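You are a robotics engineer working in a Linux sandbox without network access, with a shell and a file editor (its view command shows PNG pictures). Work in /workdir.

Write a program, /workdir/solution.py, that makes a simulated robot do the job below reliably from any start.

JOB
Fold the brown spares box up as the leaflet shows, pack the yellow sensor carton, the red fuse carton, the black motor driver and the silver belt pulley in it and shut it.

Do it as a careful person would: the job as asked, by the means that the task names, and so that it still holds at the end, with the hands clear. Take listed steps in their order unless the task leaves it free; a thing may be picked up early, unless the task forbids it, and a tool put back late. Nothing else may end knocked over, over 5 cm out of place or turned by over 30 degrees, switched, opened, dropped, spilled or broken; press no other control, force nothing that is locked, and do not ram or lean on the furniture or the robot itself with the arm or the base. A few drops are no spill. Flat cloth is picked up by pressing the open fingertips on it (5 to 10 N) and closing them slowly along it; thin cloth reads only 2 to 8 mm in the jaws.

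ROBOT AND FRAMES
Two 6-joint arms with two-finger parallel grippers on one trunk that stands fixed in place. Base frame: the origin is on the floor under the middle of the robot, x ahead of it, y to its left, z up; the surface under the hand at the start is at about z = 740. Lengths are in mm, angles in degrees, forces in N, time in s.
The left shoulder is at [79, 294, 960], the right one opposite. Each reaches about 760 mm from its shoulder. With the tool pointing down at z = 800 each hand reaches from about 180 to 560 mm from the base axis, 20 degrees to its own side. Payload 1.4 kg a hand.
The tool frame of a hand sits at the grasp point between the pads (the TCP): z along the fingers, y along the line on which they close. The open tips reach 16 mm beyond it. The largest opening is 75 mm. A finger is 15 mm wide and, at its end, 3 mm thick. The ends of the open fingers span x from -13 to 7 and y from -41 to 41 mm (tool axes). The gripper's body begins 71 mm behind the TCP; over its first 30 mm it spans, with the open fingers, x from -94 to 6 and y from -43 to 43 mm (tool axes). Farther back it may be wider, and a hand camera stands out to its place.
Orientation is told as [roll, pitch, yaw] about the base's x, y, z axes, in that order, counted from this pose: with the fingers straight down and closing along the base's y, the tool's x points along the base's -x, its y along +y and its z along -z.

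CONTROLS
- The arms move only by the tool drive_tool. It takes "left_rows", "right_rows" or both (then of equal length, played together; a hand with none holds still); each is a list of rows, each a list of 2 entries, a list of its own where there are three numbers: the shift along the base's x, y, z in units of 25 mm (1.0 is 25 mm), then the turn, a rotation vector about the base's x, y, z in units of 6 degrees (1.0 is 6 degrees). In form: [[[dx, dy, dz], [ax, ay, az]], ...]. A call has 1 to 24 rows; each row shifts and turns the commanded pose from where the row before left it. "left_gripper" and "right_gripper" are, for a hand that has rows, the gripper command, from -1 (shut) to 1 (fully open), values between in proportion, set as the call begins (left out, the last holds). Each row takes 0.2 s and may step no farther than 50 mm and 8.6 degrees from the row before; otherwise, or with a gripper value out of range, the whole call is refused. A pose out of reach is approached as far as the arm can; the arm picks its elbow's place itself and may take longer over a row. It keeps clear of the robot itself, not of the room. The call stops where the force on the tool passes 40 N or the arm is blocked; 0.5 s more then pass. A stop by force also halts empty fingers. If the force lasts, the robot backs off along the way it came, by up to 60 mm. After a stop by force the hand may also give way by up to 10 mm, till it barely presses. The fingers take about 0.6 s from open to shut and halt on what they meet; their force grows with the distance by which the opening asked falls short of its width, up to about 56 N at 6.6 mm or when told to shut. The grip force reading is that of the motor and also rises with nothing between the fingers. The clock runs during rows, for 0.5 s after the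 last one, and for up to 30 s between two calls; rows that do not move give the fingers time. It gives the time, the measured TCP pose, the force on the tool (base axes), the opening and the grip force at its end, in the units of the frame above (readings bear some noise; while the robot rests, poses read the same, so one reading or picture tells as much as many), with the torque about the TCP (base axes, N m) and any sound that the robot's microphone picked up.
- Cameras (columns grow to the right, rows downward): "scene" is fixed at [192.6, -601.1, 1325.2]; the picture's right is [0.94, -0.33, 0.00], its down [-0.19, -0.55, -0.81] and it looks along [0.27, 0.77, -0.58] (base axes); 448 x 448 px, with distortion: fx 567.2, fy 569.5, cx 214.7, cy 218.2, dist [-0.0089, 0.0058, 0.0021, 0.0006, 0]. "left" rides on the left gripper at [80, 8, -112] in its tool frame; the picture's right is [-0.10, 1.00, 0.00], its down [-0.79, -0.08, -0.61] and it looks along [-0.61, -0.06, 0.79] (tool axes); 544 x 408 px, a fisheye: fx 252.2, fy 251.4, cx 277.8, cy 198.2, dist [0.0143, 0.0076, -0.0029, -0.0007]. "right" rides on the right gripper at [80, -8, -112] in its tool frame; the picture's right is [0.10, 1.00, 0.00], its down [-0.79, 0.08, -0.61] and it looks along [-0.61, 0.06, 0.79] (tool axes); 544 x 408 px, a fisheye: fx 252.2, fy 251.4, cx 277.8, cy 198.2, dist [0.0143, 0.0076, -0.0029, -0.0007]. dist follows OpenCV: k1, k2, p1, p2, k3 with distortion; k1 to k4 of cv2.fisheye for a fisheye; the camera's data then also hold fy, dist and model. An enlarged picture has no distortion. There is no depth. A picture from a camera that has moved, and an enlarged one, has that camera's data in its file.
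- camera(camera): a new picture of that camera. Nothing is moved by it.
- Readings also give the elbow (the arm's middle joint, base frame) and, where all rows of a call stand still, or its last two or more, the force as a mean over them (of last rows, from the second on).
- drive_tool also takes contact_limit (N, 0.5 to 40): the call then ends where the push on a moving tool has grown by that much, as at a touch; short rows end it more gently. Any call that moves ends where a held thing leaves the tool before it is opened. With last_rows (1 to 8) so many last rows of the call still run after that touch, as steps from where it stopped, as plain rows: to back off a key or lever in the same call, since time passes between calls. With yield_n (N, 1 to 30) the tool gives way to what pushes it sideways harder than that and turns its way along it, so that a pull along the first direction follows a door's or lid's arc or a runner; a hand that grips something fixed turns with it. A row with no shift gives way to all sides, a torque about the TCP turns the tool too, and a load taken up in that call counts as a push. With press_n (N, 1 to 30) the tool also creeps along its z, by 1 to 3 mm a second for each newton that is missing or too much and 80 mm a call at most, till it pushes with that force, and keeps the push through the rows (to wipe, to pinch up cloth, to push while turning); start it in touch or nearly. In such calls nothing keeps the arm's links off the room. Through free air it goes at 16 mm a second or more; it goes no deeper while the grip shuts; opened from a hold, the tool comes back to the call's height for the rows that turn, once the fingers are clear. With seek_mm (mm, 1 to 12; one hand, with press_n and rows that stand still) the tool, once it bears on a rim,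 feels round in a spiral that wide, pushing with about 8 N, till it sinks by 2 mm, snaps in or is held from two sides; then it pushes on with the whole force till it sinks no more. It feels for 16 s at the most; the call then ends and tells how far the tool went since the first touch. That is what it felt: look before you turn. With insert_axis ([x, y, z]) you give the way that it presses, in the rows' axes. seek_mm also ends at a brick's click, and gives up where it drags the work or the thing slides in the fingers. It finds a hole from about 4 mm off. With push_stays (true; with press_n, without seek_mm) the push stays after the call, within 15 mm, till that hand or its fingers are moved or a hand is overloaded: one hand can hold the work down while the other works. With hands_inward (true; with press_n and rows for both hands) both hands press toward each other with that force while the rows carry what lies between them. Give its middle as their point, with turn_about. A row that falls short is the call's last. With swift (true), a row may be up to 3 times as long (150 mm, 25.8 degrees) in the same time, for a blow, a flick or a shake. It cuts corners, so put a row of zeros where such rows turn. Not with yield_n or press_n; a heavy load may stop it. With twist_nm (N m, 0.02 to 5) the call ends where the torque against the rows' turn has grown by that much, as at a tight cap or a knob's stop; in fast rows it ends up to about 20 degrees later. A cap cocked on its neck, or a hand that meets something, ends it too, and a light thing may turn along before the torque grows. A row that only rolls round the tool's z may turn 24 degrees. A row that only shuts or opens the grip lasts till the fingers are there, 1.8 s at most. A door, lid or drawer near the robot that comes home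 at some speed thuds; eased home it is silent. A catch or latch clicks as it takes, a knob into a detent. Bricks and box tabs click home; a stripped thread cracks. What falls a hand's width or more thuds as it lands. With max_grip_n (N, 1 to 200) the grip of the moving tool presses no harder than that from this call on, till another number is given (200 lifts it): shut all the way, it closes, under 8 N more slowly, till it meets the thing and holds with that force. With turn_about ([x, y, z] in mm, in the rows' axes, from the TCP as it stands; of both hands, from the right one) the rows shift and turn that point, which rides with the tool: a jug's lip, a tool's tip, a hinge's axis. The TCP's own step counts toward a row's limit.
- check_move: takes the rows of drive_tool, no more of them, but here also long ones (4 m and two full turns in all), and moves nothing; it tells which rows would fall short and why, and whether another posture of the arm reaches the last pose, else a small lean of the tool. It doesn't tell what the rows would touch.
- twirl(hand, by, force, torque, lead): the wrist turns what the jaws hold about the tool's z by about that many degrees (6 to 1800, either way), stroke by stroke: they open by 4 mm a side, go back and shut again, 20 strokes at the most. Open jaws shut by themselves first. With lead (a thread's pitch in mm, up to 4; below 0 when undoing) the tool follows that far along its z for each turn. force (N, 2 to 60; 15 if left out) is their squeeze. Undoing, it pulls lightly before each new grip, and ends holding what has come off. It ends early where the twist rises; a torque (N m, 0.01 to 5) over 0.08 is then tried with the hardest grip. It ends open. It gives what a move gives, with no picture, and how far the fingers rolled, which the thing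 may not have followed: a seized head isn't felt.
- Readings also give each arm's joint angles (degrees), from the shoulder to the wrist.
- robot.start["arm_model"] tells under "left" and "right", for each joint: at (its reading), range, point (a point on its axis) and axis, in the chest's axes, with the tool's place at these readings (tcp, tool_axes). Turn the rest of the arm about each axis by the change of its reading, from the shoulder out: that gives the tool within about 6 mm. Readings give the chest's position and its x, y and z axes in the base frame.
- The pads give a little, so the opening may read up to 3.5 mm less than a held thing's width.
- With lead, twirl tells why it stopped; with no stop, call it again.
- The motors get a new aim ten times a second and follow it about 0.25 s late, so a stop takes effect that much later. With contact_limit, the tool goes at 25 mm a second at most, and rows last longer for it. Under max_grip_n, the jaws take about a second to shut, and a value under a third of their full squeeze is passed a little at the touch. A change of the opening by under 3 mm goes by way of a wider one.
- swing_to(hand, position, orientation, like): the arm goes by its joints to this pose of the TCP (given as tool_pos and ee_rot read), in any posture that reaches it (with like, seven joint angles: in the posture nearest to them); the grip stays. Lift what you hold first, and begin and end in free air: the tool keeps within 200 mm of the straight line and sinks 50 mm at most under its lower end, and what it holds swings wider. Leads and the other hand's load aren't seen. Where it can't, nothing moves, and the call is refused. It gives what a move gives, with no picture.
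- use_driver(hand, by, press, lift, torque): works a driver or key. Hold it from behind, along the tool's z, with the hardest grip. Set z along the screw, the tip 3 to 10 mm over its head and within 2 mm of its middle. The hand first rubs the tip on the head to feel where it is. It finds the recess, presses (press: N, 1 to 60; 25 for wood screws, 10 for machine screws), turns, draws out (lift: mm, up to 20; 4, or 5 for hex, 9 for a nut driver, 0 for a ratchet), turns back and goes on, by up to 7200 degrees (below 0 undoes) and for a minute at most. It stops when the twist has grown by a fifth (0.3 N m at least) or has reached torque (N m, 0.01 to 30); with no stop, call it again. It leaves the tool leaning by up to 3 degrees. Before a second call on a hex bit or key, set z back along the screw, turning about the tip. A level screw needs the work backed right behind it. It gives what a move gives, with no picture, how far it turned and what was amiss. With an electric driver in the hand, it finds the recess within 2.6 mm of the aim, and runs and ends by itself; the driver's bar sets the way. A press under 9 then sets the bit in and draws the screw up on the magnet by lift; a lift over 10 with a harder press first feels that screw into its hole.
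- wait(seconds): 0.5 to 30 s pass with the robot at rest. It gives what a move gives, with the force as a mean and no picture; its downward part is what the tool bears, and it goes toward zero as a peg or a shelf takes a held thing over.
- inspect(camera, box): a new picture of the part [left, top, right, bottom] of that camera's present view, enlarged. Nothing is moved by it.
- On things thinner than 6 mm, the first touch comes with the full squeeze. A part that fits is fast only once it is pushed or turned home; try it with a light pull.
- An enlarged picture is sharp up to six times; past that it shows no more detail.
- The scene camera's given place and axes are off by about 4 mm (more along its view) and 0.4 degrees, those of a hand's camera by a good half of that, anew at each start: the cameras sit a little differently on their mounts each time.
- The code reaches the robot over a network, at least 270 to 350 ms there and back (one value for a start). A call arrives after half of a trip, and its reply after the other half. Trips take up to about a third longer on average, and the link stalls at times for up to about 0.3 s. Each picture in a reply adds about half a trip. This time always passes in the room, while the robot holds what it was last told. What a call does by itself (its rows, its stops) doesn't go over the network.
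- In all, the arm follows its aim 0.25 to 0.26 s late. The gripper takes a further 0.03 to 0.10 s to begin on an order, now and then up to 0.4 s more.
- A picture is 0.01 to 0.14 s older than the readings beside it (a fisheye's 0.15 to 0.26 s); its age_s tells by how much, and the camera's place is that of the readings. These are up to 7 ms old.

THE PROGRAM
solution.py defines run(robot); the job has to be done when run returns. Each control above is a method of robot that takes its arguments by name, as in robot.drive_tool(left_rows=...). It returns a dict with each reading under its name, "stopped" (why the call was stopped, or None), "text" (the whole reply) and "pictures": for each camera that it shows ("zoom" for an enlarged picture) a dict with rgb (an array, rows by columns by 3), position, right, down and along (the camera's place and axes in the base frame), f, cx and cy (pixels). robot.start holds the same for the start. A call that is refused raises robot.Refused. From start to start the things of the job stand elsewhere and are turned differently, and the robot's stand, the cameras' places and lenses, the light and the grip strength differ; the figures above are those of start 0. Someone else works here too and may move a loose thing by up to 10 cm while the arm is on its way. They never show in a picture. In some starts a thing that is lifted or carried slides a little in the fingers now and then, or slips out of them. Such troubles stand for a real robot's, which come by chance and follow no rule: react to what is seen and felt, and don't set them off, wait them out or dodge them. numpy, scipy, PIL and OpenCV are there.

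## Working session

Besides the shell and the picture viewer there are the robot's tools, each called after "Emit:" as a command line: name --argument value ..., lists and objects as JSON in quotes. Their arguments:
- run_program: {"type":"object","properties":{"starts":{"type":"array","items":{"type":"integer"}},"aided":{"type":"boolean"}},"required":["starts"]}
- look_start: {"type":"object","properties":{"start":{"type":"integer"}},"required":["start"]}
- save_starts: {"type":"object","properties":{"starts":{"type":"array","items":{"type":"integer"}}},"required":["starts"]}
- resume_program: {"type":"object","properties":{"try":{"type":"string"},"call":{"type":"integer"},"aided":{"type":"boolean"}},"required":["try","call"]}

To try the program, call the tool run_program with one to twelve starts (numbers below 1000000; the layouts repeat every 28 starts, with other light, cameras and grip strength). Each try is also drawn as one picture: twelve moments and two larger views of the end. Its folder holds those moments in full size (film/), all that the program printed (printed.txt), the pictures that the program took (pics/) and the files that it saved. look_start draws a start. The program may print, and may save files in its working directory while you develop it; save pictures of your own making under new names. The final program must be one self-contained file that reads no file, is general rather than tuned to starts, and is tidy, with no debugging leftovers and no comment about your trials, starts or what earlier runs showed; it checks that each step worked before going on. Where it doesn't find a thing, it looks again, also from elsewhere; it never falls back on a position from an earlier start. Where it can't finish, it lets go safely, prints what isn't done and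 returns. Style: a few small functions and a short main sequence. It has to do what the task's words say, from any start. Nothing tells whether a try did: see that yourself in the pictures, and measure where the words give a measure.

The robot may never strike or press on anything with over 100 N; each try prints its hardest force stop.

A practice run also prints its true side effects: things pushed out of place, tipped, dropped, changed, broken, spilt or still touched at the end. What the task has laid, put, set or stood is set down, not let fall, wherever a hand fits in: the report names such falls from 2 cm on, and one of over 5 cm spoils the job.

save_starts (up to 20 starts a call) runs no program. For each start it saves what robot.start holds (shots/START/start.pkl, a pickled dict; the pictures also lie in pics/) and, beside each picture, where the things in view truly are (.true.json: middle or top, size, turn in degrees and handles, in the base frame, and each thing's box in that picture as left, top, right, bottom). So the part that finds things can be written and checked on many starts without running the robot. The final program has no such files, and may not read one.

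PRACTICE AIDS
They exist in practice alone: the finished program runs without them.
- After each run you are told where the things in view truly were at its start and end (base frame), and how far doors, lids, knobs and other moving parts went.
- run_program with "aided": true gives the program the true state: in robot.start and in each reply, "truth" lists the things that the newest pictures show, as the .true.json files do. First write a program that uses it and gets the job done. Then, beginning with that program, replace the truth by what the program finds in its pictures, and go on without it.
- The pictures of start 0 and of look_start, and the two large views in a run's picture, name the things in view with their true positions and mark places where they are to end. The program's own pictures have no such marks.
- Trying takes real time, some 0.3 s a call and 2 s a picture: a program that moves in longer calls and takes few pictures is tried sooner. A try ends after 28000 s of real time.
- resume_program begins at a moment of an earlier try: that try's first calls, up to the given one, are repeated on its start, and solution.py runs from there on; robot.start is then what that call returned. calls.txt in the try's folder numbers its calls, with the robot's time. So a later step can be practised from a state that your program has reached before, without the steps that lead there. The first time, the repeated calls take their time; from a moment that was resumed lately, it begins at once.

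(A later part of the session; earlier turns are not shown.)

```bash
cd /workdir && ./lg 082_start29 0 3 | sed -E 's/t[0-9]+\|//g; s/ b0\.[89]//g; s/ ?[lr]\(0,-?155,115\)e\([-0-9,]+\)//g'
```

```text
/workdir/runs/082_start29
STEP 0 far side wall up|t14| L5 l 179 (403,45,-13)| L6 r 206 (401,52,-12)| W red(571,241,126) bla(599,-91,106) sil(590,-10,5)|t19 l(434,208,3)e(-2,1,-2) r(340,-232,3)e(-5,-1,-3) b0.7|t21 l(396,210,3)e(-9,4,-1) r(396,-240,3)e(15,4,-4) b0.3 (405,53,742,-3,0)|t24 l(396,210,75)e(-1,3,-2) r(396,-240,75)e(1,-1,-1)|t26| L7 l 210 (395,51,-3)| L8 r 209 (397,53,-2)| W red(570,244,125) bla(600,-94,104) sil(592,-14,2)|t32 l(152,0,75)e(-4,-3,3) r(-44,-26,75)e(-1,-1,-1)| L9 r 226 (393,56,-2)|t35 r(-44,-26,3)e(-6,-1,-2)| L10 l 157 (392,50,-3)|t40 l(152,0,0)e(-2,0,-2)|t43 l(134,0,-2)e(4,-2,3) r(-44,-26,3)e(-4,2,0)|t46 l(124,0,31)e(4,0,-5) (400,53,741,-2,0) FS=30|t48 l(152,0,75)e(4,-1,8) r(-44,-26,3)e(-6,1,-1) FS=9| L11 l 159 (390,47,-2) FS=8|t54 l(152,20,0)e(1,1,-1) g40 FS=1|t60 l(80,20,39)e(0,0,-1) g40 r(-44,-26,3)e(-8,3,-2) (398,52,741,-1,0) FS=91|t61 l(67,20,33)e(-2,0,0) g40 FS=116|t62 l(57,20,24)e(-1,-1,2) g40 FS=135|[blocked]|t67 l(47,20,6)e(32,3,-4) g40 r(-44,-26,3)e(-8,3,-1) (396,51,741,0,0) FS=94|t74 l(68,20,33)e(6,3,-8) g40 (393,50,741,1,0)|t76 l(152,20,75)e(-11,-5,-5) g40 r(-44,-26,3)e(-12,1,-2) FS=73| L12 l 177 (382,46,1) FS=89 FFE=-31 FBE=-23|t79 r(-44,-26,75)e(-1,-4,-4)| zoom|KEEP k0 call 39|STEP 1 near side wall up|t84| L13 l 157 (383,49,2) FS=86 FFE=-9| L14 r 178 (384,48,2) FS=84 FFE=-7| W red(569,247,125) bla(598,-98,103) sil(590,-19,0)|t89 l(379,208,3)e(-7,0,-4) b0.6 r(393,-242,3)e(-5,-5,-6) b0.5|t91 l(396,210,3)e(-18,1,-4) b1.1 r(396,-240,3)e(-8,-6,-5) b0.7 (396,49,741,1,0)|t94 l(396,210,75)e(-7,3,-8) r(396,-240,75)e(-5,-7,-9)|t96| L15 l 159 (389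,50,1) FS=81| L16 r 187 (389,50,2)| W bla(598,-94,102) sil(592,-14,-9)|t102 r(-152,0,75)e(-2,-3,-8) l(33,26,75)e(-5,2,-5)| L17 l 148 (386,47,0) FS=78|t105 l(33,26,3)e(-5,-4,0)| L18 r 115 (384,51,1)|t110 r(-152,0,0)e(-3,-4,-2)|t113 r(-134,0,-2)e(-1,-10,-2) l(33,26,3)e(-5,-6,-1) (394,50,741,1,0)|t116 r(-124,0,31)e(-7,-10,-13) NS=26|t119 r(-152,0,75)e(-1,-3,-5) l(33,26,3)e(-4,-4,1) NS=7| L19 r 114 (382,53,1) NS=7|t124 r(-152,-20,0)e(-3,-3,-2) g40|t130 r(-81,-20,37)e(-39,-3,-12) g41 b2.1 l(33,26,3)e(-2,-6,-1) NS=42|t132 r(-104,-20,31)e(-16,-3,-7) g41 b1.3 NS=40|t133 r(-105,-20,30)e(-14,-3,-6) g41 b1.2|[blocked]|t136 r(-104,-20,31)e(37,23,26) g40 b0.2 (400,50,741,4,0) NS=20|t139 r(-61,-20,29)e(40,-3,8) g40 b-0.2|t141 r(-47,-20,6)e(12,-21,-4) g40 l(33,26,3)e(-2,-4,0)|t148 r(-68,-20,33)e(6,1,1) g40|t150 r(-152,-20,75)e(8,1,3) g40 l(33,26,3)e(-3,-4,0)| L20 r 75 (384,46,3) NS=33 NFE=-24 NBE=-37|t157 r(-81,-20,37)e(35,6,12) g40 b-0.2 l(33,26,3)e(-6,0,-2)|t160 r(-47,-20,6)e(9,-18,-5) g40 l(33,26,3)e(-6,0,-1)|t167 r(-68,-20,33)e(6,2,-1) g40|t169 r(-152,-20,75)e(7,3,1) g40 l(33,26,3)e(-5,1,-1)| L21 r 77 (385,45,3) NS=31 NFE=-35|t176 r(-81,-20,37)e(-8,3,1) g40 b1.1 l(33,26,3)e(-6,1,-1) NS=81|t177 r(-74,-20,36)e(-1,2,2) g40 NS=98|t178 r(-64,-20,30)e(2,4,4) g40 NS=118|t180 r(-57,-20,24)e(0,3,-1) g40 NS=134|t182 r(-47,-20,6)e(-5,8,11) g40 b1.1 l(33,26,3)e(-6,2,-1) NS=149 NBE=-32 NFE=-32|t189 r(-68,-20,33)e(1,4,1) g40 NS=114 NBE=-41 NFE=-41|t191 r(-152,-20,75)e(4,2,0) g40 l(33,26,3)e(-5,2,-1) NS=93| L22 r 133 (390,48,4) NS=93 NFE=-41 NBE=-43|t194 l(33,26,75)e(2,5,-4)| zoom|KEEP k1 call 90|STEP 2 front ears in|t199| L23 l 179 (391,48,4)| L24 r 213 (391,48,4) NBE=-41| W yel(591,108,69) red(568,243,126) bla(595,-99,100) sil(588,-20,7)|t202 l(0,100,115)e(-7,6,-5) r(0,-170,75)e(2,0,0)|t205 r(0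,-170,3)e(-4,1,-4)| L25 l 212 (390,48,4)|t209 l(94,110,28)e(-2,6,-4) g46|[left tool]|t212 (406,52,742,3,0) FFE=4 FS=90|t222 l(61,39,27)e(5,-7,-3) g7.6 (404,55,742,3,1) FFE=150 L=2 FS=88 BW=-3|[left tool]|t231 l(42,74,28)e(3,-3,1) g6.8 FFE=92 L=0 BW=-0 FS=74|t236 l(0,100,115)e(4,2,-1) g30 FFE=87| L26 l 185 (392,49,4) FFE=84|t241 l(-105,101,28)e(4,-3,1) g46|t243 NS=95|t249 l(-51,99,28)e(-2,3,-1) g6.9 NFE=44 NS=92|t256 l(-65,110,28)e(2,0,0) g6.8 NFE=25|t259 l(0,100,115)e(2,-1,2) g30 NFE=11| L27 l 172 (393,52,3) NFE=10|t268 l(-74,109,28)e(1,-1,2) g46|t278 l(-66,46,27)e(0,-3,-2) g6.7 NFE=144 NS=91|t286 l(-51,74,28)e(4,1,-1) g5.9 NFE=86|t291 l(0,100,115)e(1,0,-2) g30 NFE=84| L28 l 180 (394,52,4) NFE=81|t294 r(0,-170,75)e(-6,2,-4)| zoom|KEEP k2 call 124|STEP 3 back ears in|t296| L29 l 184 (394,53,4)| L30 r 196 (394,55,4)| W bla(595,-96,101) sil(588,-18,1)|t298 r(0,-100,115)e(-8,0,-1) l(0,162,75)e(0,2,1)|t301 l(0,162,3)e(-3,1,-4)| L31 r 196 (393,54,4) FBE=0|t305 r(94,-110,28)e(-3,-1,1) g46|t307 FBE=-3 FS=82|t315 r(61,-39,27)e(2,7,-4) g6.5 FBE=150 FS=91|t323 r(42,-74,28)e(-5,2,2) g6.2 FBE=88 FS=74|t328 r(0,-100,115)e(-5,-3,-7) g30| L32 r 196 (393,56,4) FBE=93|t333 r(71,-46,32)e(1,-28,0) g44 FBE=101 FS=69|t335 r(82,-44,32)e(-1,-11,0) FBE=141 FS=62|t344 r(0,-100,115)e(-2,2,-4) g44 FBE=90|t349 r(-105,-101,28)e(-2,0,-1) g46|t356 r(-51,-99,28)e(-4,-4,-2) g7.2 NBE=42|t362 r(-65,-110,28)e(-2,-1,-3) g7.1 NBE=20|t365 r(0,-100,115)e(-2,0,2) g30 NBE=9| L33 r 117 (395,55,4) FBE=102 NS=92 NBE=9|t374 r(-77,-110,28)e(-1,0,0) g46|t384 r(-66,-46,27)e(2,3,-2) g7.4 NBE=142|t392 r(-51,-74,28)e(-3,-2,-5) g7.2 NBE=83 NS=85|t397 r(0,-100,115)e(-1,0,-5) g30| L34 r 134 (396,53,4) NS=87 NBE=84|t402 r(-71,-46,32)e(0,-1,0) g44 NBE=124|t404 r(-82,-44,32)e(1,-3,0) g5.1 (407,55,742,5,0) NBE=172 NS=91|t412 r(0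,-100,115)e(-1,2,3) g44 NBE=102 NS=89|t415 l(0,162,75)e(3,-2,2)| zoom|KEEP k3 call 164|
```

```bash
cd /workdir && ./lg 082_start29 5 13 | sed -E 's/t[0-9]+\|//g; s/ b0\.[89]//g; s/ ?[lr]\(0,-?155,115\)e\([-0-9,]+\)//g'
```

```text
/workdir/runs/082_start29
STEP 5 near wing up|t701| L59 l 205 (402,66,2) WT=94 IW=93 FS=89 FFE=90 NS=90 NFE=90| L60 r 221 (402,67,2)| W|t707 r(-139,-205,75)e(5,1,1) l(52,-168,75)e(-4,3,3)| L61 l 155 (399,63,2)|t711 l(52,-168,3)e(0,1,1)| L62 r 239 (403,64,2)|t712 FBE=88|t716 r(-139,-205,0)e(-6,-4,-3) b0.4|[blocked]|t720 r(-122,-205,-3)e(1,-2,1) l(52,-168,3)e(1,-1,2) (412,63,742,3,0)|t723 r(-113,-205,25)e(92,14,15) b-0.0|t726 r(-139,-205,75)e(6,1,1) l(52,-168,3)e(-2,0,0)| L63 r 259 (401,65,4)|t731 r(-139,-205,0)e(-4,-5,-4) b0.4|[blocked]|t736 r(-122,-205,-4)e(-4,-5,0) b1.0 l(52,-168,3)e(-1,-3,3)|t739 r(-113,-205,24)e(100,13,18) b-0.0 (405,59,742,7,0)|t741 r(-139,-205,75)e(3,-2,0) l(52,-168,3)e(-3,-2,2)| L64 r 240 (395,60,7)|t746 r(-139,-205,0)e(-2,-3,-3) b0.4|t749 r(-122,-205,-3)e(-2,-2,0) l(52,-168,3)e(-4,-2,1)|t752 r(-113,-205,24)e(78,9,6) b0.0 (407,58,742,8,0) NG=6|t755 r(-139,-205,75)e(4,0,0) l(52,-168,3)e(0,-2,1)| L65 r 254 (397,60,9) NG=5|t760 r(-139,-225,0)e(-4,0,-3) g40 b0.6|[blocked]|t768 r(-77,-225,29)e(38,-3,11) g40 b-0.0 l(52,-168,3)e(-1,-2,3) (406,56,742,11,0) NG=10|t770 r(-139,-225,75)e(-4,-3,-1) g40 l(52,-168,3)e(-1,0,0)| L66 r 122 (396,56,11) NG=11|t775 r(-139,-205,0)e(-9,1,-3) b0.4|t778 r(-122,-205,-3)e(-5,-2,-1) b1.0 l(52,-168,3)e(-4,0,1)|t781 r(-113,-205,25)e(10,-2,4) (408,56,742,11,0) NG=63|t784 r(-139,-205,75)e(-4,1,1) l(52,-168,3)e(-4,1,0) NG=31| L67 r 244 (396,58,11) NG=29|[blocked]|[blocked]|t795 r(-77,-225,29)e(-7,-3,-6) g40 b1.1 l(52,-168,3)e(-1,-2,3) (406,54,742,13,0) NG=78|t796 r(-74,-225,29)e(-9,-3,-6) g40 b1.1|t797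 r(-73,-225,29)e(-4,-4,-5) g40 b1.0 NG=90|t798 r(-67,-225,26)e(0,-3,-5) g40 NG=114|t800 r(-58,-225,20)e(0,-2,-2) g40 NG=133|[blocked]|t804 r(-49,-225,5)e(3,-1,-3) g40 l(52,-168,3)e(-1,-1,2) NG=172|t811 r(-66,-225,26)e(1,-1,-3) g40 NG=112|t813 r(-139,-225,75)e(-2,-2,-3) g40 l(52,-168,3)e(-1,0,0) NG=103| L68 r 151 (394,54,13) NG=114|t817 l(52,-168,75)e(1,5,-7)| zoom|KEEP k5 call 344|STEP 6 far wing up|t822| L69 l 200 (395,57,13)| L70 r 145 (395,57,12)| W bla(592,-94,101) yel(472,321,3)|t826 l(387,91,3)e(0,1,-3) r(458,-226,3)e(-4,-3,-6) b0.6|t829 l(388,125,3)e(0,-2,-3) r(388,-200,3)e(-6,-2,-4) (398,81,741,3,0)|t832 l(388,125,75)e(-2,3,-9) r(388,-200,75)e(0,0,-5)|t834| L71 l 164 (388,83,2)| L72 r 176 (388,84,2)| W red(572,247,125) yel(475,320,3)|t840 r(139,-205,75)e(0,-3,-3) l(-40,-182,75)e(-6,3,-6)| L73 l 280 (385,80,3)|t843 l(-40,-182,3)e(-8,-2,-2)| L74 r 176 (385,80,4)|t848 r(139,-205,0)e(-5,1,-5) b0.7|t851 r(122,-205,-5)e(5,4,2) b1.0 l(-40,-182,3)e(-10,-1,1)|t854 r(113,-205,23)e(4,5,1) FG=38|t857 r(139,-205,75)e(-4,0,-7) l(-40,-182,3)e(-9,-1,0) FG=16| L75 r 154 (388,77,3) FG=16|t862 r(139,-225,0)e(-2,0,-6) g40 b0.6|t868 r(77,-225,30)e(-1,0,-1) g40 l(-40,-182,3)e(-10,2,0) FG=103|t869 r(65,-225,26)e(-7,0,-3) g40 b0.7 FG=135|t872 r(49,-225,5)e(-38,-5,-7) g39 b0.7 l(-40,-182,3)e(-11,1,0) FG=84|t878 r(66,-225,26)e(3,2,-3) g40|t881 r(139,-225,75)e(-1,0,-2) g40 l(-40,-182,3)e(-10,0,0) FG=73| L76 r 196 (388,79,4) FG=63|t886 r(77,-225,29)e(-18,1,-5) g40 b0.5 l(-40,-182,3)e(-11,0,0) FG=131|t889 r(49,-225,5)e(-37,-2,-6) g40 b0.7 l(-40,-182,3)e(-11,1,-1) FG=84|t896 r(66,-225,26)e(1,3,-2) g40|t898 r(139,-225,75)e(-2,4,-2) g40 l(-40,-182,3)e(-11,1,-1) FG=74| L77 r 200 (387,79,4) FG=78|t904 r(77,-225,29)e(-14,-1,-6) g40 b0.5 l(-40,-182,3)e(-11,1,0) FG=126|t906 r(49,-225,5)e(-35,-4,-7)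 g40 b0.7 l(-40,-182,3)e(-10,0,0) FG=85|t913 r(66,-225,26)e(5,1,3) g40|t915 r(139,-225,75)e(-2,0,-2) g40 l(-40,-182,3)e(-10,0,1) FG=76| L78 r 209 (387,79,3)|t921 r(77,-225,29)e(-12,-4,-6) g40 b0.6 l(-40,-182,3)e(-11,1,0) FG=124|t923 r(58,-225,20)e(-7,-3,-7) g40 b0.6 FG=156|t925 r(49,-225,5)e(-15,-2,-2) g40 l(-40,-182,3)e(-9,-1,1) FG=172|t932 r(66,-225,26)e(6,0,3) g40 FG=104|t934 r(139,-225,75)e(-1,0,-3) g40 l(-40,-182,3)e(-10,-1,1) FG=102| L79 r 189 (387,79,3) FG=102|t937 l(-40,-182,75)e(-1,-1,-5)| zoom|KEEP k6 call 396|STEP 7 flap up|t942| L80 l 193 (389,81,3)| L81 r 197 (388,81,3)| W bla(592,-96,100) sil(585,-18,10)|t948 r(0,-328,75)e(3,-1,0) l(-10,-175,75)e(-3,2,-2)| L82 l 277 (385,79,3)|t952 l(-10,-175,3)e(-4,0,0)| L83 r 175 (387,81,3)|t957 r(0,-328,0)e(-2,-1,-3) b0.6|t959 r(0,-311,-3)e(-2,0,1) l(-10,-175,3)e(-5,-2,-1)|t963 r(0,-303,24)e(-1,-3,-1) F=32|t965 r(0,-328,75)e(3,-1,-2) l(-10,-175,3)e(-6,0,-2) F=12| L84 r 170 (388,82,3) F=13|t971 r(0,-328,0)e(-1,-2,-3) g40 b0.6|t976 r(0,-268,28)e(-1,10,4) g40 b0.5 l(-10,-175,3)e(-5,-2,0) F=110|t978 r(0,-252,20)e(0,11,2) g40 b0.5 F=140|t980 r(0,-242,5)e(0,11,0) g40 l(-10,-175,3)e(-5,-2,-1) F=172|t987 r(0,-258,25)e(2,1,0) g40 F=118|t989 r(0,-328,75)e(0,3,-1) g40 l(-10,-175,3)e(-5,-2,0) F=102| L85 r 186 (384,86,4) F=110|t993 l(-10,-175,75)e(0,0,-7)| zoom|KEEP k7 call 420|STEP 8 yellow sensor carton packed|t998| L86 l 180 (390,82,3)| L87 r 197 (387,82,3)| W|t1004 l(474,322,80)e(-3,3,-2) r(300,-280,130)e(3,1,0)| L88 l 102 (384,81,3)| W yel(472,318,1)|t1008 l(472,318,8)e(1,2,1) g59 b1.0|t1011 l(472,318,8)e(1,0,1) g31 b1.2|t1012 l(472,318,26)e(-3,0,-11) g31 yel(481,319,754,-179,1)|t1016 l(405,109,80)e(-3,1,-7) g31 yel(414,110,816,-178,1)| L89 l 165 (385,81,3) F=105 FBE=90|t1020 l(407,109,7)e(-1,-2,4) g31 b1.2 yel(418,108,753,-177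,1)|t1022 l(407,109,8)e(-1,3,3) g41 b1.9 (399,79,741,3,0)|t1024 l(407,109,80)e(2,0,-5) g42|t1026 l(25,0,115)e(-1,-2,1)| L90 l 281 (385,78,3)| W yel(406,106,0)| zoom|KEEP k8 call 436|STEP 9 red fuse carton packed|t1031 l(571,248,80)e(-2,4,1) r(300,-280,130)e(1,-1,-1)| L91 l 318 (386,80,3)| W red(568,248,125)|t1035 l(568,248,8)e(-1,2,2) g64 b1.1|t1037 l(568,248,8)e(-3,1,1) g36 b1.3|t1039 l(568,248,26)e(-7,2,-13) g35 red(574,246,751,125,1)|t1043 l(423,57,80)e(-3,-3,-9) g35 red(437,54,810,-177,3)| L92 l 185 (385,80,3)|t1047 l(422,57,7)e(-2,-2,6) g35 b1.3 red(436,54,754,-177,2)|t1049 l(422,57,8)e(-2,-3,2) g45 b1.6 red(437,54,753,-177,0)|t1051 l(422,57,80)e(-3,0,-7) g46|t1053 l(25,0,115)e(-1,3,-1)| L93 l 280 (385,80,3)| W red(424,53,4)| zoom|KEEP k9 call 449|STEP 10 black motor driver packed|t1060 r(591,-96,80)e(5,1,11) l(300,280,130)e(2,1,0)| L94 r 102 (388,86,4)| W bla(594,-90,99)|t1069 r(594,-90,80)e(0,1,6) l(300,280,130)e(1,1,-1)| L95 r 187 (388,81,3)| W sil(588,-22,-9) bla(594,-98,100)|t1074 r(594,-98,8)e(-1,0,6) g70 b1.2|t1077 r(594,-98,8)e(-3,0,3) g44 b1.4 bla(605,-100,749,-80,0)|t1079 r(594,-98,26)e(-5,-1,-10) g43 bla(602,-101,750,-79,1)|t1084 r(356,54,80)e(-4,-2,-7) g43 bla(366,48,807,-176,13)| L96 r 343 (386,83,4)|t1088 r(355,56,7)e(1,2,15) g43 b1.7 bla(371,55,757,-177,14)|t1090 r(355,56,8)e(0,-2,2) g54 b1.3 NBE=92 bla(371,56,752,-177,0)|t1092 r(355,56,80)e(2,0,-4) g53|TROUBLE the right hand cannot reach [409. 85. 870.] []|PRINT Trouble: the right hand cannot reach [409. 85. 870.]|t1094 l(298,281,144)e(0,0,0) r(352,55,83)e(-1,-2,-1) g53|t1098 l(298,281,174)e(-1,0,1)|t1100 r(352,55,115)e(0,-2,-2) g67|t1102 l(300,280,130)e(-1,0,-1)|t1106 r(300,-280,130)e(1,-2,4) g67| L97 l 382 (386,80,4)| L98 r 329 (387,83,3)| zoom|KEEP k10 call 474|STEP 11 silver belt pulley packed|t1116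 r(588,-22,80)e(1,4,14) l(300,280,130)e(5,-1,5)| L99 r 0 (387,83,3)| W sil(580,-13,-16)|t1121 r(580,-13,8)e(-7,-1,-1) g67|t1123 r(580,-13,8)e(-7,2,-2) g34 b0.7 sil(603,-16,750,31,0)|t1125 r(580,-13,26)e(-2,3,-7) g34 sil(605,-14,760,31,0)|t1129 r(341,107,80)e(0,6,-3) g34 sil(366,112,815,36,7)| L100 r 269 (388,83,3)|t1133 r(342,107,7)e(-3,5,7) g33 b1.2 yel(425,107,753,-177,0) sil(371,111,763,43,41)|t1135 r(342,107,8)e(-5,1,3) g43 b1.4 (398,82,741,2,0) yel(424,109,753,-179,0) red(435,56,753,-178,0) bla(369,57,752,-176,0) sil(371,112,763,46,41)|t1138 r(342,107,80)e(-2,1,-3) g43|TROUBLE the right hand cannot reach [393. 90. 860.] []|PRINT Trouble: the right hand cannot reach [393. 90. 860.]|t1139 l(301,280,150)e(3,-1,2) r(334,107,83)e(-2,1,0) g43|t1143 l(301,280,180)e(4,-2,6)|t1146 r(334,107,114)e(-1,0,-3) g57|t1147 l(300,280,130)e(5,-2,6)|t1152 r(300,-280,130)e(2,0,2) g57| L101 l 390 (384,82,2)| L102 r 341 (386,84,2)| zoom|KEEP k11 call 496|STEP 12 parts checked| zoom|KEEP k12 call 497|STEP 13 lid shut|t1162 l(0,73,28)e(7,-3,2) g44 r(0,-272,19)e(2,0,3) g64 b-2277.9|t1164 l(0,73,28)e(8,-3,3) g8.6 b1.2 F=86|t1169 r(0,-137,200)e(3,2,9) g2.1 b0.3 l(0,73,28)e(8,-2,3) g8.7 b1.1 (397,81,744,2,2) WT=82 F=34 L=9 yel(424,109,755,-179,2) red(434,56,757,-178,2) bla(369,57,756,-176,2) sil(371,112,765,47,40)|t1176 r(0,-233,130)e(2,-2,4) g2.1 l(0,73,28)e(7,-3,2) g8.6 (397,81,742,2,1) F=62 L=2 yel(424,107,754,-179,1) red(434,54,754,-178,1) bla(368,56,754,-177,1) sil(370,110,763,46,40)|t1182 r(0,-233,185)e(0,0,2) g60 l(0,130,115)e(4,-4,2) g59 bla(368,56,752,-177,0)|t1185 r(0,-260,200)e(1,0,3)| L103 r 331 (388,81,1) BW=25 F=53|t1192 r(0,-283,66)e(1,-2,0) l(0,78,42)e(7,-1,3)|t1198 r(0,-45,108)e(-2,2,7) b1.6 l(0,78,42)e(7,-1,2) b0.3 L=24 BW=90|t1200 r(0,-30,101)e(-1,3,4) b0.7 l(0,78,42)e(7,-1,2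) L=39|t1201 r(0,-26,97)e(-2,3,3) b0.7 l(0,78,42)e(8,-1,1) L=44|t1203 r(0,-15,81)e(-2,4,6) L=58 FBE=92|t1205 r(0,-15,81)e(-2,4,5) b1.3 l(0,125,95)e(7,-1,1)| L104 l 207 (385,83,1) BW=90 L=60 F=61|t1209 l(0,65,112)e(7,-3,6) b3.5|t1212 l(0,55,88)e(6,-7,7) b0.6 r(0,-15,81)e(2,5,3) b0.6 (397,84,741,2,0) F=129 L=61 yel(424,111,753,-179,0) red(434,58,753,-178,0) bla(368,59,752,-177,0) sil(370,114,763,46,40)|t1214 l(0,62,50)e(7,-6,11) b0.6 r(0,-4,61)e(3,6,10) (398,88,741,1,0) F=126 L=76 BW=88 FBE=90 yel(425,115,753,-180,0) red(435,61,753,-179,0) bla(369,64,752,-177,0) sil(372,119,763,46,39)|t1217 l(0,95,75)e(3,0,2) r(0,-3,59)e(3,8,9) b1.6 F=97 BW=90|t1221 l(0,48,54)e(5,1,-6) b0.6 r(0,-3,59)e(1,4,1) F=89 L=91 FBE=93 NBE=96|t1231|t1235 l(0,130,115)e(4,-2,3) BW=88 NBE=93 FBE=90|t1240 l(-20,40,110)e(2,-1,3)| L105 l 299 (383,88,1) L=90 F=90 FG=90 NG=90| zoom|KEEP k13 call 524|t1245|
```

```bash
cd /workdir; wc -l src/*.py dev/*.py; cat build.sh; cat solution.py; cat src/a_geometry.py src/b_camera.py
```

```text
   126 src/a_geometry.py
   113 src/b_camera.py
   140 src/c_arm.py
   268 src/d_cell.py
   356 src/e_fold.py
   304 src/f_parts.py
   115 src/g_lid.py
   162 src/h_main.py
    50 dev/base.py
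    61 dev/coll.py
  1584 dev/core.py
   131 dev/dbg.py
    26 dev/kin.py
    19 dev/off.py
   126 dev/rig.py
    90 dev/vis.py
  3671 total
#!/bin/bash
cat /workdir/src/[a-z]_*.py > /workdir/dev/core.py
import sys; sys.path.insert(0,'/workdir/dev')
from dbg import *
def run(robot):
    full(robot)
"""Folds the spares box as its leaflet shows, packs the four parts in it and shuts it.

Lengths are in mm, angles in degrees, forces in N.  The box frame has its origin on the mat under
the middle of the box's floor, u toward the far side wall, v toward the front wall and z up.
"""
import re
from collections import namedtuple
from contextlib import suppress
from copy import copy

import cv2
import numpy as np

RAD = np.pi / 180
TABLE = 740.0
CARD = 3.0
HANDS = ("left", "right")
U, V, UP = np.eye(3)
DOWNWARD = np.diag([-1.0, 1.0, -1.0])


class Trouble(Exception):
    """A step did not go as planned."""


def turn(vector):
    """Rotation matrix of a rotation vector."""
    return cv2.Rodrigues(np.asarray(vector, float) * RAD)[0]


def turn_of(matrix):
    """Rotation vector of a rotation matrix."""
    return cv2.Rodrigues(matrix)[0].ravel() / RAD


def unit(vector):
    return vector / (np.linalg.norm(vector, axis=-1, keepdims=True) + 1e-12)


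def skew(vector):
    return np.cross(np.eye(3), vector)


def stance(azimuth, pitch=0.0, roll=0.0):
    """Tool axes with the camera toward azimuth, leaning that way by pitch and to its right by roll."""
    return turn(UP * azimuth) @ turn(U * roll) @ turn(V * pitch) @ np.diag([1.0, -1.0, -1.0])


# ---------------------------------------------------------------------------- the blank

Panel = namedtuple("Panel", "parent hinge outward outline")


def blank_panels():
    """The panels of the flat blank, parents first; outlines run anticlockwise."""
    def symmetric(half):
        return half + [(-u, v) for u, v in half[::-1]]

    inner = [(80.8, 134.3), (77.2, 182), (64, 182), (61.5, 185), (30.5, 185), (28, 182)]
    panels = {
        "floor": Panel(None, 0, U, symmetric([(84, -76.6), (84, 76.7)])),
        "front wall": Panel("floor", 76.7, V, symmetric([(85, 76.7), (85, 127.5)])),
        "wall top": Panel("front wall", 127.5, V, symmetric([(81, 127.5), (81, 134.3)])),
        "inner wall": Panel("wall top", 134.3, V, symmetric(inner)),
        "back wall": Panel("floor", 76.6, -V, symmetric([(83.4, -127.4), (83.4, -76.6)])),
        "lid": Panel("back wall", 127.4, -V, symmetric([(79.5, -270), (79.5, -127.4)])),
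        "flap": Panel("lid", 270, -V, symmetric([(62.2, -311.2), (74, -270)])),
    }
    for end, sign in (("far", 1), ("near", -1)):
        def mirrored(*points):
            return [(sign * u, v) for u, v in points][::sign]

        side = end + " side"
        panels[side] = Panel("floor", 84, sign * U, mirrored((84, -73), (134.5, -73), (134.5, 73), (84, 73)))
        panels[end + " front ear"] = Panel(
            side, 73.2, V, mirrored((87, 73.2), (132.3, 73.2), (132.3, 112), (121.7, 132), (87, 132)))
        panels[end + " back ear"] = Panel(
            side, 73.2, -V, mirrored((87.3, -130.7), (122, -130.7), (132.3, -111), (132.3, -73.2), (87.3, -73.2)))
        panels[end + " wing"] = Panel("lid", 79, sign * U, mirrored(
            (79, -263), (121.9, -245), (121.7, -179.5), (113, -162.3), (104.6, -149.6), (95.6, -139.8),
            (87.9, -134.6), (79, -133)))
    return panels


PANELS = blank_panels()
NAMES = list(PANELS)


def lineage(name):
    return [] if name is None else [name] + lineage(PANELS[name].parent)


CARRIED_BY = np.array([[crease in lineage(name) for crease in NAMES] for name in NAMES])
HINGES = np.array([p.outward * p.hinge + UP * CARD / 2 for p in PANELS.values()])
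HINGE_AXES = np.array([np.cross(p.outward, UP) for p in PANELS.values()])


def folded(angles):
    """Turn and shift that take each panel from the flat blank to its place at these crease angles."""
    turns, shifts = [np.eye(3)], [np.zeros(3)]
    for k, name in enumerate(NAMES[1:], 1):
        parent = NAMES.index(PANELS[name].parent)
        turns.append(turns[parent] @ turn(HINGE_AXES[k] * angles[k]))
        shifts.append(shifts[parent] + (turns[parent] - turns[k]) @ HINGES[k])
    return np.array(turns), np.array(shifts)


def outline_points(step, corners):
    """Points along the panels' rims in the card's mid-plane, their outward normals and their panels."""
    points, normals, owners = [], [], []
    for k, panel in enumerate(PANELS.values()):
        ring = np.c_[panel.outline, np.full(len(panel.outline), CARD / 2)]
        for a, b in zip(ring, np.roll(ring, -1, 0)):
            length, along = np.linalg.norm(b - a), unit(b - a)
            if corners:
                places = np.arange(0, length, step)
            else:
                places = np.linspace(2.5, length - 2.5, int(length / step)) if length > 8 else []
            points += [a + along * s for s in places]
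            normals += [np.cross(along, UP)] * len(places)
            owners += [k] * len(places)
    return np.array(points), np.array(normals), np.array(owners)


RIM = outline_points(4, corners=False)
CONTOUR = outline_points(16, corners=True)


# ---------------------------------------------------------------------------- pictures

MAT_HUE = np.array([-0.28, -0.15])
CARD_HUE = np.array([0.185, -0.27])
MOUNTS = {"left": (np.array([79.51, 7.66, -111.65]), turn([-28.43, -31.36, 91.76])),
          "right": (np.array([79.13, -7.76, -111.92]), turn([-30.57, -27.71, 81.09]))}


def sample(image, pixels, mode=cv2.INTER_LINEAR):
    pixels = pixels.astype("f4")
    return cv2.remap(image, pixels[..., 0], pixels[..., 1], mode)


def peak(values, places, half_width):
    """Place and height of each row's highest peak, between samples."""
    rows, best = np.arange(len(values)), values.argmax(1)
    near = np.clip(best[:, None] + np.arange(-half_width, half_width + 1), 0, values.shape[1] - 1)
    weights = np.maximum(values[rows[:, None], near], 0) ** 2 + 1e-12
    return (places[near] * weights).sum(1) / weights.sum(1), values[rows, best]


def robust_step(slopes, gaps, scale, stiffness, pull, looseness=1.0):
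    """Step that closes the gaps, outliers aside, against a spring; also the stiffness after it."""
    step = np.zeros(slopes.shape[1])
    for _ in range(5):
        weights = 1 / (scale ** 2 + (gaps - slopes @ step) ** 2) / looseness
        total = stiffness + slopes.T @ (slopes * weights[:, None])
        step = np.linalg.solve(total, slopes.T @ (weights * gaps) + stiffness @ pull)
    return step, total


class View:
    """A hand camera's picture, with its colour cast taken out by the mat's green."""

    def __init__(self, picture, cast=None):
        self.lens = picture
        self.rgb = cv2.GaussianBlur(picture["rgb"].astype("f4"), (0, 0), 0.7) + 3
        hue = np.log(self.rgb[..., [0, 2]] / self.rgb[..., [1]])
        lit = self.rgb.max(-1) > 22
        if cast is None:
            green = lit & (np.linalg.norm(hue - MAT_HUE, axis=-1) < 0.17)
            cast = np.median(hue[green], axis=0) - MAT_HUE if green.sum() > 2000 else np.zeros(2)
        self.cast, self.hue = cast, (hue - cast).astype("f4")
        self.red = np.where(lit, self.hue[..., 0], 0).astype("f4")
        self.mat = lit & (np.linalg.norm(self.hue - MAT_HUE, axis=-1) < 0.15)
        self.card = lit & (np.linalg.norm(self.hue - CARD_HUE - [0.06, -0.08], axis=-1) < 0.22)
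        self.tone = (self.card.astype("f4") - self.mat)[::2, ::2].copy()
        self.place = self.axes = None

    def pixels(self, points):
        """Where points show in the fisheye picture."""
        local = (points - self.place) @ self.axes
        off_axis = np.hypot(local[..., 0], local[..., 1]) + 1e-9
        angle = np.minimum(np.arctan2(off_axis, local[..., 2]), 1.7)
        bent = angle * np.polyval([*self.lens["dist"][::-1], 1], angle ** 2) / off_axis
        return local[..., :2] * bent[..., None] * [self.lens["f"], self.lens["fy"]] + [self.lens["cx"], self.lens["cy"]]

    def across(self, points, normals, tangents):
        """Pixels of rim points, the rim's normals there and how far a shift of a point moves it along them."""
        pixels = self.pixels(points)
        slopes = np.stack([self.pixels(points + 0.1 * axis) - pixels for axis in np.eye(3)], -1) / 0.1
        outward = unit(np.einsum("nij,nj->ni", slopes, tangents)) @ [[0, 1], [-1, 0]]
        outward *= np.sign(np.einsum("ni,nij,nj->n", outward, slopes, normals))[:, None]
        return pixels, outward, np.einsum("ni,nij->nj", outward, slopes)

    def shape(self, points, owners):
        """Half-size mask of the outlines through these points."""
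        mask = np.zeros(self.tone.shape, "u1")
        pixels = np.round(self.pixels(points) * 8).astype("i4")
        for outline in np.split(pixels, np.flatnonzero(np.diff(owners)) + 1):
            cv2.fillPoly(mask, [outline], 1, shift=4)
        return mask

    def contrast(self, pixels, outward):
        """How clear an edge of card runs near each pixel, from 0 to 1."""
        line = pixels[:, None] + outward[:, None] * np.arange(-5, 6)[:, None]
        shade, card = np.log(sample(self.rgb, line) + 1), sample(self.card.astype("f4"), line)
        steps = np.linalg.norm(shade[:, 2:] - shade[:, :-2], axis=-1) * card[:, :-2] * (1 - np.abs(np.arange(-4, 5)) / 12)
        return np.clip(steps.max(1) / 0.15 - 0.3, 0, 1)

    def card_edges(self, pixels, outward, reach):
        """How far out from each pixel the card gives way to the mat, and whether it does."""
        steps = np.arange(-reach - 3, reach + 3.01, 0.5)
        red = sample(self.red, pixels[:, None] + outward[:, None] * steps[:, None])
        drop = (red[:, 5:-7] - red[:, 7:-5]) * ((red[:, :-12] > 0.07) & (red[:, :-12] < 0.6) & (red[:, 12:] < -0.14))
        gaps, height = peak(drop, steps[6:-6], 2)
        return gaps, height > 0.04


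def camera_mount(hand, view):
    """The camera's true place and axes on the tool, from the outline of the open fingers."""
    depth = 13.5 - 6 * np.arange(10)
    outer = np.c_[np.full(10, 6.6), [40.27, 41.38, 42.43, 43.48, 44.58, 46.69, 49.17, 51.72, 54.18, 56.7], depth]
    inner = np.r_[[[4.1, 37.7, 15.5], [0.1, 37.67, 15.5], [-3.9, 37.7, 15.5]],
                  np.c_[-7.4 - 4.5 * np.arange(7), [37.83, 37.65, 37.48, 37.61, 37.75, 37.96, 38.1], depth[:7]]]
    finger = (np.r_[outer, inner, [[6.0, 38.8, 15.5]]], np.array([V] * 10 + [-V] * 10 + [U]),
              np.r_[np.gradient(outer, axis=0), np.gradient(inner, axis=0), [V]])
    points, normals, tangents = (np.r_[part, part * [1, -1, 1]] for part in finger)
    place, axes = MOUNTS[hand]
    change = np.zeros(6)
    for reach in (12, 8, 5, 3, 2, 2):
        view.place, view.axes = place + change[:3], turn(change[3:]) @ axes
        pixels, outward, slopes = view.across(points, normals, tangents)
        steps = np.arange(-reach - 1, reach + 1.01, 0.25)
        rgb = sample(view.rgb, pixels[:, None] + outward[:, None] * steps[:, None], cv2.INTER_CUBIC)
        grey = (np.ptp(rgb[:, :-8], axis=-1) < 25) & (rgb[:, :-8].max(-1) < 110)
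        brighter = rgb[:, 6:-2].max(-1) > rgb[:, 2:-6].max(-1)
        gaps, _ = peak(np.linalg.norm(rgb[:, 6:-2] - rgb[:, 2:-6], axis=-1) * brighter * (grey + 0.2), steps[4:-4], 4)
        slopes = -np.c_[slopes, np.cross(points - view.place, slopes) * RAD]
        change += robust_step(slopes, gaps, max(0.5, reach / 6), np.diag([0.25] * 3 + [16.0] * 3), -change)[0]
    return change
```

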